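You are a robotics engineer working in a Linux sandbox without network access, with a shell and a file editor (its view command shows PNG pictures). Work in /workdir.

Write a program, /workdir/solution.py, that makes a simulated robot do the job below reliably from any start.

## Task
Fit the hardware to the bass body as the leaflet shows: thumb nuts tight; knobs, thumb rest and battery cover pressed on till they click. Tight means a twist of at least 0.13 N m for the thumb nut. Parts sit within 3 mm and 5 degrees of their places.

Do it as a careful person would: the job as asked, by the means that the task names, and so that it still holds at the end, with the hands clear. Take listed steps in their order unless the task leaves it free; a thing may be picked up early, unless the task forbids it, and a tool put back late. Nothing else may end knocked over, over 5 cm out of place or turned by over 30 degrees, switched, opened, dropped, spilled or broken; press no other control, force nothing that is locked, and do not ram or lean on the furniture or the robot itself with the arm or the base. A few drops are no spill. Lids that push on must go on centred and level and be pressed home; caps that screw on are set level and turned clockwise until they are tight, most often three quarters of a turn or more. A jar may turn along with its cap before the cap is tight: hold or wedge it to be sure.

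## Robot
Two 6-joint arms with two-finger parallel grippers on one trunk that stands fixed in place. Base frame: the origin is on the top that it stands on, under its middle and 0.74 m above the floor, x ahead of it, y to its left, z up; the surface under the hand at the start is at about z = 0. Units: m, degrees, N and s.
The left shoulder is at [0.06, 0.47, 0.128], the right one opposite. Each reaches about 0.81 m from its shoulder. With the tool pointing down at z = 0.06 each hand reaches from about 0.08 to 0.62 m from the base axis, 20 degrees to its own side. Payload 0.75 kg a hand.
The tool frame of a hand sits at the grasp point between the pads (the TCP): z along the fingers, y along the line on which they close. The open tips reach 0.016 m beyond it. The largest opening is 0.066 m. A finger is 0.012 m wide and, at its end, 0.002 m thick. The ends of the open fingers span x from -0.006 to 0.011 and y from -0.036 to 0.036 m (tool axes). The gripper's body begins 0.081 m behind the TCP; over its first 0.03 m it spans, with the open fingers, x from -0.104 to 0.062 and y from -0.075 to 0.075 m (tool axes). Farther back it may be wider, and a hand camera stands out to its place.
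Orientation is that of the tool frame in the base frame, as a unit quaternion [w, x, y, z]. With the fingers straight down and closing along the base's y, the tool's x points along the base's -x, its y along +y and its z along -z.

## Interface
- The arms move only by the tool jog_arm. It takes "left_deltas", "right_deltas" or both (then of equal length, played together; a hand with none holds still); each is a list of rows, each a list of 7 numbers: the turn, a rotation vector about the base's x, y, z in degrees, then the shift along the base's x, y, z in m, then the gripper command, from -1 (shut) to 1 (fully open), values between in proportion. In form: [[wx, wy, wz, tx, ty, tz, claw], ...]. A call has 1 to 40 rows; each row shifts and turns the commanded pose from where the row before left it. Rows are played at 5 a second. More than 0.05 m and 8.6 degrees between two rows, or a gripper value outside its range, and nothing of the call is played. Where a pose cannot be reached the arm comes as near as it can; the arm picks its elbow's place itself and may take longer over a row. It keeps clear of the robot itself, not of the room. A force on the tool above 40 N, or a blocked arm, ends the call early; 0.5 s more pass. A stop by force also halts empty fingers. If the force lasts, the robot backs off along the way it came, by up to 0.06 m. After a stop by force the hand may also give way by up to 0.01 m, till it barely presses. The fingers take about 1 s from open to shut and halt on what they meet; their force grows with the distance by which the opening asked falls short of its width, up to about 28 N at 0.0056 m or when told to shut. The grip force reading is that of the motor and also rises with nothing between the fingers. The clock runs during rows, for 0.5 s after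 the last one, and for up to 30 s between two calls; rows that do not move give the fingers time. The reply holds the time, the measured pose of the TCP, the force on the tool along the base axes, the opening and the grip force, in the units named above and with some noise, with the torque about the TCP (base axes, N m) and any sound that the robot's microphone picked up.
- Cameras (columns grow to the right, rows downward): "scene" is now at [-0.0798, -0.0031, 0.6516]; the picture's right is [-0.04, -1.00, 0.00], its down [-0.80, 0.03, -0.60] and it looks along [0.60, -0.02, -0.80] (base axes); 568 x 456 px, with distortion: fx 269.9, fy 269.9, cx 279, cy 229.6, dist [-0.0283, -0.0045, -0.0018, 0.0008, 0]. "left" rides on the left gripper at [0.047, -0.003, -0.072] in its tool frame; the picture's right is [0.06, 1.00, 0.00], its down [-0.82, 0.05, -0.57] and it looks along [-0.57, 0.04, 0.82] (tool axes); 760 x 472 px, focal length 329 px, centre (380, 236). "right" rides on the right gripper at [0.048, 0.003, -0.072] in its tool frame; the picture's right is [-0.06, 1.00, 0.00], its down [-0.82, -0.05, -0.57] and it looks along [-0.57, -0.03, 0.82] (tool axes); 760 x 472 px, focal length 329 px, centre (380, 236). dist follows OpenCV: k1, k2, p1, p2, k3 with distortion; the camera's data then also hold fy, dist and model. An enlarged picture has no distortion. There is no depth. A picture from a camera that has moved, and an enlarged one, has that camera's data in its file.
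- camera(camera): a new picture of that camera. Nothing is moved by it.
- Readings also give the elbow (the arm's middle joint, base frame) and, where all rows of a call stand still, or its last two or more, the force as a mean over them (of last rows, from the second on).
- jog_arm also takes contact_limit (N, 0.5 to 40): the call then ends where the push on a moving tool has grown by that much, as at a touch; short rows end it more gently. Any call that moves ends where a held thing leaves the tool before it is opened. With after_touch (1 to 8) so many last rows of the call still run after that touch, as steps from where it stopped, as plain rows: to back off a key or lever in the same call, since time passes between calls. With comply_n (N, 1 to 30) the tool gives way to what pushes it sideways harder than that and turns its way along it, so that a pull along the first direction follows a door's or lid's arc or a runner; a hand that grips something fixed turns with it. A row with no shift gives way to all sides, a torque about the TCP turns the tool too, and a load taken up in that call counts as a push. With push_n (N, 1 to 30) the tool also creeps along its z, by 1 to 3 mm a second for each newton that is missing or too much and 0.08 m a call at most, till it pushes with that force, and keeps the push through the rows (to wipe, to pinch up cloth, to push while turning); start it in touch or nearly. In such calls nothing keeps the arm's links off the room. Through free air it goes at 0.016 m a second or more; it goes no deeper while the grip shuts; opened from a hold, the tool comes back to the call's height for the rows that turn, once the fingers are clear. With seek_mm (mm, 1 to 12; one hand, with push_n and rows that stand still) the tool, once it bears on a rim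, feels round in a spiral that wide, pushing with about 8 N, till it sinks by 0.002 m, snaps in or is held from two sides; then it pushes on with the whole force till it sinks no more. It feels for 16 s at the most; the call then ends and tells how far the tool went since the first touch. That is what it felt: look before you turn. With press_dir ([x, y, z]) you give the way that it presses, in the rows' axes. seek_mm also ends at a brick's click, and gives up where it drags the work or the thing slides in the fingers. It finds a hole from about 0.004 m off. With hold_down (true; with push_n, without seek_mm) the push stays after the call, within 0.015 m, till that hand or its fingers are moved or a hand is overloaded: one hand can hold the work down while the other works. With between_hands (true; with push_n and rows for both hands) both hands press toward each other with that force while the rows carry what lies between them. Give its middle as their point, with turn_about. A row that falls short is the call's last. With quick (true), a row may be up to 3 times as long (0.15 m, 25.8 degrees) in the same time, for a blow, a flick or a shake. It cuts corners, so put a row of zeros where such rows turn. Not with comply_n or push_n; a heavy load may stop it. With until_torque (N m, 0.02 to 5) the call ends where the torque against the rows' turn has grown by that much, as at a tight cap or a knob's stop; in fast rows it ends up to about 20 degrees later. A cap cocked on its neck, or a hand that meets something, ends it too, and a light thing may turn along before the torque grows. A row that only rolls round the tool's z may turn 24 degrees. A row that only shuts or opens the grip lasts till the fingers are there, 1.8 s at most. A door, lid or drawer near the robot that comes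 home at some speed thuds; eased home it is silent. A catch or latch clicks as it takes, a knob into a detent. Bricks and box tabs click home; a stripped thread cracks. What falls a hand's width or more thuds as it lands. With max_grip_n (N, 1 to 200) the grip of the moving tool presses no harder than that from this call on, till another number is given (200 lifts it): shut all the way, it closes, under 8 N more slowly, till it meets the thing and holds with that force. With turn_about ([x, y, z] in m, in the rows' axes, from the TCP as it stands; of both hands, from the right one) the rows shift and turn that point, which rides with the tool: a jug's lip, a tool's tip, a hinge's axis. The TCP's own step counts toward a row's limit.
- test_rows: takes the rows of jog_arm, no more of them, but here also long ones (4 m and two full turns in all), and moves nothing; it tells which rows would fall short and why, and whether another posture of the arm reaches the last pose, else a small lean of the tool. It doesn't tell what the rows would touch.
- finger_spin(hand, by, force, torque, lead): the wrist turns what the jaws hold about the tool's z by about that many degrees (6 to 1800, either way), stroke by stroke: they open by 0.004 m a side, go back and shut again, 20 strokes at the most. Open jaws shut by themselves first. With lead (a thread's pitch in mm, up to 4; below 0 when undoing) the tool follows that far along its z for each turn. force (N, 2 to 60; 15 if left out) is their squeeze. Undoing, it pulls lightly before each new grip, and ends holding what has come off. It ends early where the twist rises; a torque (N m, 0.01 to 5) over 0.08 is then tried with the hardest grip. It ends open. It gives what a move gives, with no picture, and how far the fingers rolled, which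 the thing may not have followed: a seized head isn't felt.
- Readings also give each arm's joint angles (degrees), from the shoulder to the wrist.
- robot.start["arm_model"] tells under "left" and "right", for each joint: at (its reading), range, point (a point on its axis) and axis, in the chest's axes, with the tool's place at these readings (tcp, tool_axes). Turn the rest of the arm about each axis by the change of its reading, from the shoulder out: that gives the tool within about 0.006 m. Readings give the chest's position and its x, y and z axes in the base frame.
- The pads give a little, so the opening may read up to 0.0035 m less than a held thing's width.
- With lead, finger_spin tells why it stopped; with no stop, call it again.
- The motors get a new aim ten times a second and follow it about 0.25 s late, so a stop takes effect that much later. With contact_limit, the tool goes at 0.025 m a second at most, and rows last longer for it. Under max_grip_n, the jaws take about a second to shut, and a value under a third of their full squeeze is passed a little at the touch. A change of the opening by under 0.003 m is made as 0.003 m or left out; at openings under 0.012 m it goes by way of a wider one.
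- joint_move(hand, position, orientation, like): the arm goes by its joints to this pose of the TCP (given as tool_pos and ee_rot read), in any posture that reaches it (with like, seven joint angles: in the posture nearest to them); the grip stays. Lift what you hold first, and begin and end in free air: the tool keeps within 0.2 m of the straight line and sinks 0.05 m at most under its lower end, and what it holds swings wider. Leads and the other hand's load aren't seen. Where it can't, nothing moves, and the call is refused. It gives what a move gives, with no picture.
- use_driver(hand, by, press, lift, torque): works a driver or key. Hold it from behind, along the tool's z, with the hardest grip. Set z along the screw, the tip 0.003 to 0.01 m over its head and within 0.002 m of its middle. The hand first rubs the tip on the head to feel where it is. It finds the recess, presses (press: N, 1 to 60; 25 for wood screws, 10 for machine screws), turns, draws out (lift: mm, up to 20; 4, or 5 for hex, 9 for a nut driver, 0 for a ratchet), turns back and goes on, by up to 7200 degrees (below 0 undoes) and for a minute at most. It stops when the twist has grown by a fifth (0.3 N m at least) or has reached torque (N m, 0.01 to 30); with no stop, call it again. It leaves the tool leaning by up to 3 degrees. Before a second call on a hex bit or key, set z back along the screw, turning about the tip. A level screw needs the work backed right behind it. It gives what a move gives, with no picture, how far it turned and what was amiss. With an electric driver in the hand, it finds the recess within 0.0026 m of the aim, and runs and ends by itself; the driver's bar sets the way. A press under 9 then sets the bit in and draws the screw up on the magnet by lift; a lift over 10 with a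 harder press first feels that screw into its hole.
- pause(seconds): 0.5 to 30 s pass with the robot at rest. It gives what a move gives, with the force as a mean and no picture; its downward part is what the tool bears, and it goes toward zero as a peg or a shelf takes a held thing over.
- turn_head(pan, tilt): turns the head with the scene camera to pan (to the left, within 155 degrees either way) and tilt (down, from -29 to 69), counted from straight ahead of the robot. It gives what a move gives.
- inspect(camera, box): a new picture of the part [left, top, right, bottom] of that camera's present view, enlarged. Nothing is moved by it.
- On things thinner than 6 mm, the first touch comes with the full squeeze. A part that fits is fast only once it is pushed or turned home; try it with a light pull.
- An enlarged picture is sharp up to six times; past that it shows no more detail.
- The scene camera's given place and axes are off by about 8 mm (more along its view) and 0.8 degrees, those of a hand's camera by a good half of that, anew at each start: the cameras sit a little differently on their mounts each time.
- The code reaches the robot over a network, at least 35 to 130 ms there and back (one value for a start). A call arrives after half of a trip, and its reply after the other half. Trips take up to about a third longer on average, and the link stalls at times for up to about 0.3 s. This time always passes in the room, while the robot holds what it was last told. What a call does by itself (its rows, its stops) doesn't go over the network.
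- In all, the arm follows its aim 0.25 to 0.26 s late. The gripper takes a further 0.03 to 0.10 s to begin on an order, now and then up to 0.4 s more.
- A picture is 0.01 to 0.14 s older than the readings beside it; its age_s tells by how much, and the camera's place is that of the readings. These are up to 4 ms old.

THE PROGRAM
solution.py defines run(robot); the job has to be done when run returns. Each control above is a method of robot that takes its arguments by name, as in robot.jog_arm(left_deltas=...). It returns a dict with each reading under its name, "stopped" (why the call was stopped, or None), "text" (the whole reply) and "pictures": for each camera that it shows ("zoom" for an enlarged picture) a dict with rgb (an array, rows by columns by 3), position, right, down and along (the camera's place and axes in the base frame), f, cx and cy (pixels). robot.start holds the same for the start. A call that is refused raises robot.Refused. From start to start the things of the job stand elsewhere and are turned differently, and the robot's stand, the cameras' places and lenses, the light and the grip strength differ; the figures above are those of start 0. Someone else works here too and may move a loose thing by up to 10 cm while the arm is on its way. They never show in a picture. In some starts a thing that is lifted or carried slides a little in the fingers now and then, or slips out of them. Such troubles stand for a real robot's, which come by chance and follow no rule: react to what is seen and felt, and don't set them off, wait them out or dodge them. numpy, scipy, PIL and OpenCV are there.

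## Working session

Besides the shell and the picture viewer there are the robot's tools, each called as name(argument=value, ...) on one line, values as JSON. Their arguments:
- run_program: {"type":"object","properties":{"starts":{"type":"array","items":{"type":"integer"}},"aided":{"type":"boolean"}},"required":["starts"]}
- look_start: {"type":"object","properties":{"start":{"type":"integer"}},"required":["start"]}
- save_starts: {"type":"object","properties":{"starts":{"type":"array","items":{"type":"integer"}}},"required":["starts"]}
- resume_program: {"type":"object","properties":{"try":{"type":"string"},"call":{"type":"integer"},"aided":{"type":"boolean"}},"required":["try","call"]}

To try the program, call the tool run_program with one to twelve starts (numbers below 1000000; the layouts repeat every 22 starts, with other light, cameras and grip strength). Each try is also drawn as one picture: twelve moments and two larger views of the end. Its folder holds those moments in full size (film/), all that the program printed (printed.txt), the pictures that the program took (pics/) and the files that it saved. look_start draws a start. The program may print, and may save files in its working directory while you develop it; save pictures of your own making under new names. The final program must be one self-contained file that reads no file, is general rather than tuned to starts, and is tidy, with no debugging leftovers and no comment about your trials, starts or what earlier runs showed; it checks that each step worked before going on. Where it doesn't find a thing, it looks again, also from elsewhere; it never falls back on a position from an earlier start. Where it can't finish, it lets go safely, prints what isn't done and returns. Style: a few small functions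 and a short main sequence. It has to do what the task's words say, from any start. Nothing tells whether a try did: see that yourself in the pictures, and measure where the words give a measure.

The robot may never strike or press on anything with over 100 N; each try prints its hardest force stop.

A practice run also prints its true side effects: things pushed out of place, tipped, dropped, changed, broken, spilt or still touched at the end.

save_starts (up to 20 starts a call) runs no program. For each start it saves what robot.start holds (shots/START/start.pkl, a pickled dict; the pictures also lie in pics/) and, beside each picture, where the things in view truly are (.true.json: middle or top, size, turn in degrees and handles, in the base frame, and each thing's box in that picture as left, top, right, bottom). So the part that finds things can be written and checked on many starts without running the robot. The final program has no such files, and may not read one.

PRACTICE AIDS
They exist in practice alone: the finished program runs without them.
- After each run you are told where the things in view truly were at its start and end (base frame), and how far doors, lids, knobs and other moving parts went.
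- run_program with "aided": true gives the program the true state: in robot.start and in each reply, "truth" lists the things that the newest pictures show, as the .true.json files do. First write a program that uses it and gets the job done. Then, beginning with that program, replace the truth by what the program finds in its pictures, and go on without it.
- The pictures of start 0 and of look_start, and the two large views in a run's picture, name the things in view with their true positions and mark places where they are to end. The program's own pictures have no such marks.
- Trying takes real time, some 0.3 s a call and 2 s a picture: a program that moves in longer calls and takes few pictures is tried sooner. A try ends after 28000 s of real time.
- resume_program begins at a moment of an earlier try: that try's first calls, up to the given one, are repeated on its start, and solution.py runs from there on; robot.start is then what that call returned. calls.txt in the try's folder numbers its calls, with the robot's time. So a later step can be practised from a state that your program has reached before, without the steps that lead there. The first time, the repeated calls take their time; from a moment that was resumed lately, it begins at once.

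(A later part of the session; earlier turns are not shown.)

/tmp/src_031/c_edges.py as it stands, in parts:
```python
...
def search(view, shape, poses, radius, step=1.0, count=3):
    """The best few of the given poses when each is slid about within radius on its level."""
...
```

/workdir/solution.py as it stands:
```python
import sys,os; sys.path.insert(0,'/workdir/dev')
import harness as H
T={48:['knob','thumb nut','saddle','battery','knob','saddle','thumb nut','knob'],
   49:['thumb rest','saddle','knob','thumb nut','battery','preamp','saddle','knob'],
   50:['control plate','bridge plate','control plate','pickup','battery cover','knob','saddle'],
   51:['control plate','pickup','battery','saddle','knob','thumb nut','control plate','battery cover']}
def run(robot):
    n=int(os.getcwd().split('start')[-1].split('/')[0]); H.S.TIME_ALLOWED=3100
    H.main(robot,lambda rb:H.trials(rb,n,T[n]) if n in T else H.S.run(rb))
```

```bash
cd /workdir && cat dev/harness.py dev/build.py dev/ed.py
```

```text
import sys; sys.path.insert(0,'/workdir/dev')
from dv import *
import dv,traceback,copy
class Proxy:
    def __init__(s,robot): s.r=robot; s.start=robot.start; s.Refused=robot.Refused; s.n=0; s.t=0; s.log=[]; s.truth=robot.start.get('truth'); s.keep=True
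    def __getattr__(s,n):
        if n.startswith('__'): raise AttributeError(n)
        f=getattr(s.r,n)
        def g(**k):
            s.n+=1
            if s.t>4300: raise RuntimeError('CAP')
            r=f(**k); s.t=r.get('time',s.t); s.last=r
            if r.get('truth'): s.truth=r['truth']
            q=dict(r); q['pictures']={c:{a:b for a,b in p.items() if a!='rgb'} for c,p in r.get('pictures',{}).items()}; s.log.append((n,k,q))
            extra={a:b for a,b in r.items() if a not in ('text','pictures','truth','time','stopped','chest position','chest axes','head pan, tilt') and not a.startswith(('left_','right_')) and 'joints allow' not in a and not a.startswith(('stopped in','hardest press'))}
            if n not in('inspect','camera') and (r.get('stopped') or extra): note('   >',n,(r.get('stopped') or '').split(';')[0],str(extra or '').replace('approached as far as the arm can','')[:170])
            return r
        return g
    def __getstate__(s): return dict(start=s.start,n=s.n,t=s.t)
    def __setstate__(s,d): s.__dict__.update(d)
RB=None; LOG=None
def fmt(w):
    if isinstance(w,(float,np.floating)): return '%.2f'%w
    if isinstance(w,np.ndarray) and w.shape==(6,): return sh(w)
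    if isinstance(w,np.ndarray) and w.shape==(4,4): return '(%.1f %.1f %.1f %.1f°)'%(*w[:3,3],yaw_of(w)/DEG)
    return str(w)
def note(*w): LOG.write(f'{RB.n} {RB.t:.0f}s '+' '.join(fmt(x) for x in w)+'\n'); LOG.flush()
def keep(name,view,*extra):
    pic={a:b for a,b in view.picture.items() if a!='rgb'}
    pickle.dump((cv2.imencode('.png',view.rgb)[1],pic,view.pose,cv2.imencode('.png',view.hidden)[1],extra),open(f'view_{RB.n:04d}_{name}.pkl','wb'))
def snap(name,view,items,**k):
    keep(name,view,[n for n,s in SHAPES.items() if s is items[0][0]],[i[1] for i in items])
    try: cv2.imwrite(f'snap_{RB.n:04d}_{name}.jpg',label(overlay(view,items,**k),f'{RB.n} {name}')[:,:,::-1],[1,93])
    except Exception as e: note('snapfail',e)
def checkpoint(bench,name):
    if not os.path.exists('ck_base.pkl'): pickle.dump((bench.grain,RB.start,bench.bare),open('ck_base.pkl','wb'))
    g,r,bare=bench.grain,bench.robot,bench.bare; bench.grain=bench.robot=bench.bare=None
    for a in bench.arms: a.robot=None; a.reply={k:v for k,v in a.reply.items() if k!='pictures'}
    pickle.dump((bench,RB.n),open(f'ck_{name}.pkl','wb')); note('CK',name)
    bench.grain,bench.robot,bench.bare=g,r,bare
    for a in bench.arms: a.robot=r
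def restore(path):
    b,RB.n=pickle.load(open(path,'rb')); b.grain,RB.start,b.bare=pickle.load(open(os.path.dirname(path)+'/ck_base.pkl','rb')); b.robot=RB
    K={k.name:k for k in KINDS}
    for a in b.arms: a.robot=RB; a.mishaps=[]
    for p in b.parts: p.kind=K[p.kind.name]
    return b
def truth(kind,pose,r=25):
    for t in RB.truth or []:
        if NAMES.get(t['name'],t['name'])==kind.name and norm(np.array(t['centre'][:2])*1000-pose[:2,3])<r: note('  TRUTH',np.array(t['centre'])*1000,t['yaw'],t['tilt'],np.array(t['foot_top_z'])*1000)
def resume(path,first=None,last=19):
    b=restore(path); steps=[(k,p) for k in KINDS for p in k.places]
    for i in range(int(path.split('_')[-1][:-4]) if first is None else first,last):
        if not fill(b,*steps[i]): print('FAILED at',i); break
    b.park(); return b
def spy():
    f=S.sight_fitted
    def g(bench,part,place):
        try: return f(bench,part,place)
        finally: truth(part.kind,bench.body@place,8)
    S.sight_fitted=g
def main(robot,fn):
    global RB,LOG
    RB=Proxy(robot); LOG=open('log.txt','w'); S.note=note; S.snap=snap; S.checkpoint=checkpoint; S.print=lambda *a: None if a[0].startswith('Trying') else print(*a); spy(); t=time.time()
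    try: fn(RB)
    except Exception: note(traceback.format_exc()); print(traceback.format_exc()[-700:])
    finally: pickle.dump(RB.log,open('log.pkl','wb')); print('calls',RB.n,'robot s',RB.t,'real',round(time.time()-t),'cpu',round(time.process_time()),'MB',__import__('resource').getrusage(0).ru_maxrss//1024)

def dropper(seed,p=0.6,kinds=None,lean=35):
    """practice only: lets go of a carried part on its way, to exercise the recovery"""
    rng=np.random.default_rng(seed); take=S.take; done={}
    def g(bench,part,leg):
        take(bench,part,leg); k=part.kind; key=(k.name,sum(q.place is not None for q in bench.parts))
        if key in done or (kinds and k.name not in kinds): return
        done[key]=1
        if rng.random()>p: return
        a=leg.arm; goal=raised(leg.goal,k.travel+22)@inverse(a.grip); t=moved(a.tool,gap(goal,a.tool)*rng.uniform(.15,.85))
        big=k.size.max()>60; t=t@twist(np.r_[rng.uniform(-1,1,2)*(5 if big else lean)*DEG,0,0,0,0]); rel=bench.relief(part); t[2,3]=30
        load=np.vstack([finger_points(66),carry(a.grip,k.bulk)])
        for _ in range(40):
            if rel.clearance(a,a.solve(t),load)>16: break
            t=raised(t,4)
        if a.room_to_move(a.solve(t))<0 or t[2,3]>150: return
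        bench.travel(a,t); a.set_opening(66); note('TROUBLE',k.name,'DROP'); a.opening=0; h=a.call
        raise Trouble('test')
    S.take=g; holds=S.holds; S.holds=lambda arm: holds(arm) and arm.claw==0

def trials(rb,seed,names,drops=2):
    """practice only: drops parts and has them recovered, without fitting them"""
    rng=np.random.default_rng(seed); K={k.name:k for k in KINDS}; b=S.Bench(rb); view=S.survey(b); S.calibrate(b); S.list_parts(b,view); st={}
    class Done(Exception): pass
    real=S.put_in
    def put_in(bench,part,leg,place):
        a,k=leg.arm,part.kind; t=[t for t in RB.truth if NAMES.get(t['name'],t['name'])==k.name]
        a.look(); t=min((t for t in RB.truth if NAMES.get(t['name'],t['name'])==k.name),key=lambda t:norm(np.array(t['centre'])*1000-a.tool[:3,3]),default=None)
        if st['n']: note('TROUBLE',k.name,'BACK tilt',t and t['tilt'])
        if k.name=='thumb rest' and t and t['tilt']>170: return real(bench,part,leg,place)
        if st['n']>=(6 if k.name=='thumb rest' else drops): S.set_down(bench,a,part.pose,leg.grasp.opening); raise Done
        st['n']+=1; goal=raised(leg.goal,k.travel+22)@inverse(a.grip); rel=bench.relief(part); load=np.vstack([finger_points(66),carry(a.grip,k.bulk)])
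        for _ in range(30):
            t=moved(a.tool,gap(goal,a.tool)*rng.uniform(.05,.8)); t=t@twist(np.r_[(np.array([rng.choice([-1,1])*rng.uniform(40,58),rng.uniform(-8,8)]) if k.long else rng.uniform(-1,1,2)*45)*DEG,0,0,0,0]); t[2,3]=30
            for _ in range(40):
                if rel.clearance(a,a.solve(t),load)>16: break
                t=raised(t,4)
            t=raised(t,rng.uniform(0,25))
            if a.room_to_move(a.solve(t))>0 and t[2,3]<150: break
        bench.travel(a,t); a.set_opening(66); note('TROUBLE',k.name,'DROP'); a.opening=0; a.call('pause',seconds=1); a.look()
        note('  TRUTHS',[(np.round(np.array(t['centre'])*1000).tolist(),t['tilt']) for t in RB.truth if NAMES.get(t['name'],t['name'])==k.name and norm(np.array(t['centre'][:2])*1000-a.tool[:2,3])<120])
        raise Trouble('')
    S.put_in=put_in; holds=S.holds; S.holds=lambda arm: holds(arm) and arm.claw==0
    try:
        for i,name in enumerate(names):
            st['n']=0; k=K[name]; S.checkpoint=lambda bench,_: checkpoint(bench,i); b.deadline=RB.t+(900 if name=='thumb rest' else 520); b.last_seen=None
            try: S.fill(b,k,k.places[0]); note('TROUBLE',name,'GAVE UP')
            except Done: pass
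            except S.OutOfTime: note('TROUBLE',name,'TIMEOUT'); b.deadline=1e9; S.clear_away(b)
            if RB.t>1900: break
    finally: b.deadline=1e9; S.clear_away(b)
import glob,sys,os,re
def text(): return ''.join(open(f).read() for f in sorted(glob.glob('/workdir/src/*.py')))
def final(): return ''.join(l for l in text().splitlines(True) if not re.match(r'\s*(note|snap|checkpoint)\(',l))
def load(ns=None):
    import types
    m=types.ModuleType('sol'); sys.modules['sol']=m; m.note=m.snap=m.checkpoint=lambda *a,**k:None
    for f in sorted(glob.glob('/workdir/src/*.py')): exec(compile(open(f).read(),f,'exec'),m.__dict__)
    return m
if __name__=='__main__':
    t=final(); compile(t,'solution.py','exec'); open(sys.argv[1] if sys.argv[1:] else '/workdir/solution.py','w').write(t); print(len(t.splitlines()),'lines; longest',max(map(len,t.splitlines())))
def sub(f,*pairs):
    s=open('/workdir/src/'+f).read()
    for a,b in zip(pairs[::2],pairs[1::2]):
        assert a in s,(f,a); s=s.replace(a,b)
    open('/workdir/src/'+f,'w').write(s)
def cut(f,a,b,new):
    s=open('/workdir/src/'+f).read(); i=s.index(a); j=s.index(b,i) if b else len(s); open('/workdir/src/'+f,'w').write(s[:i]+new+s[j:])
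```

```bash
cd /workdir && python3 - <<'E'
import glob,re,collections
for f in sorted(glob.glob('runs/02[4-9]_*/log.txt')+glob.glob('runs/030_*/log.txt')):
    cur=None; out=[]
    for l in open(f):
        m=re.search(r'fitted (knob|thumb rest|battery cover|\w+)',l)
        if m: cur=m.group(1)
        m=re.search(r'pressed (\d) \[.*?\] \[(.*?)\] \[(.*?)\]',l)
        if m and cur in('knob','thumb rest','battery cover'): out.append(f"{cur[:2]}{'+' if m.group(1)!='0' else '-'}{float(m.group(3).split(',')[2]):.0f}")
    if out: print(f.split('/')[1],' '.join(out))
E
```

```text
024_start24 kn+23 kn+21 kn+22 th-22 th+32 ba+21
024_start26 kn+21 kn+21 kn+23 th+23 ba+23
026_start22 kn+22 kn+21 kn+21 th+21 ba+22
026_start28 kn+23 kn+22 kn+22 th+22 ba+23
026_start31 kn+21 kn+22 kn+23 th+23 ba+21
026_start32 kn+22 kn+22 kn+22 th+21 ba+23
027_start33 kn+22 kn+23 kn+23 th+23 ba+21
027_start35 kn+21 kn+23 kn+23 th+22 ba+22
027_start38 kn+22 kn+22 kn+21 th-22 th+33 ba+23
027_start39 kn+23 kn+20 kn+22 th+22 ba+22
028_start35 kn+23
028_start36 kn+23 kn+23 kn+20 th-20 th+33 ba+24
028_start40 kn+23 kn+22 kn+22 th-20 th+32 ba+22
030_start23 kn+22 kn+22 kn+21 th-22 th+28 ba+22
030_start25 kn+23 kn+22 kn+23 th-19 th+33 ba+22
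030_start34 kn+22 kn+22 kn+23 th+22 ba+19
030_start37 kn+22 kn+22 kn+22 th+22 ba+21
030_start41 kn+22 kn+20 kn+23 th+20 ba+22
```

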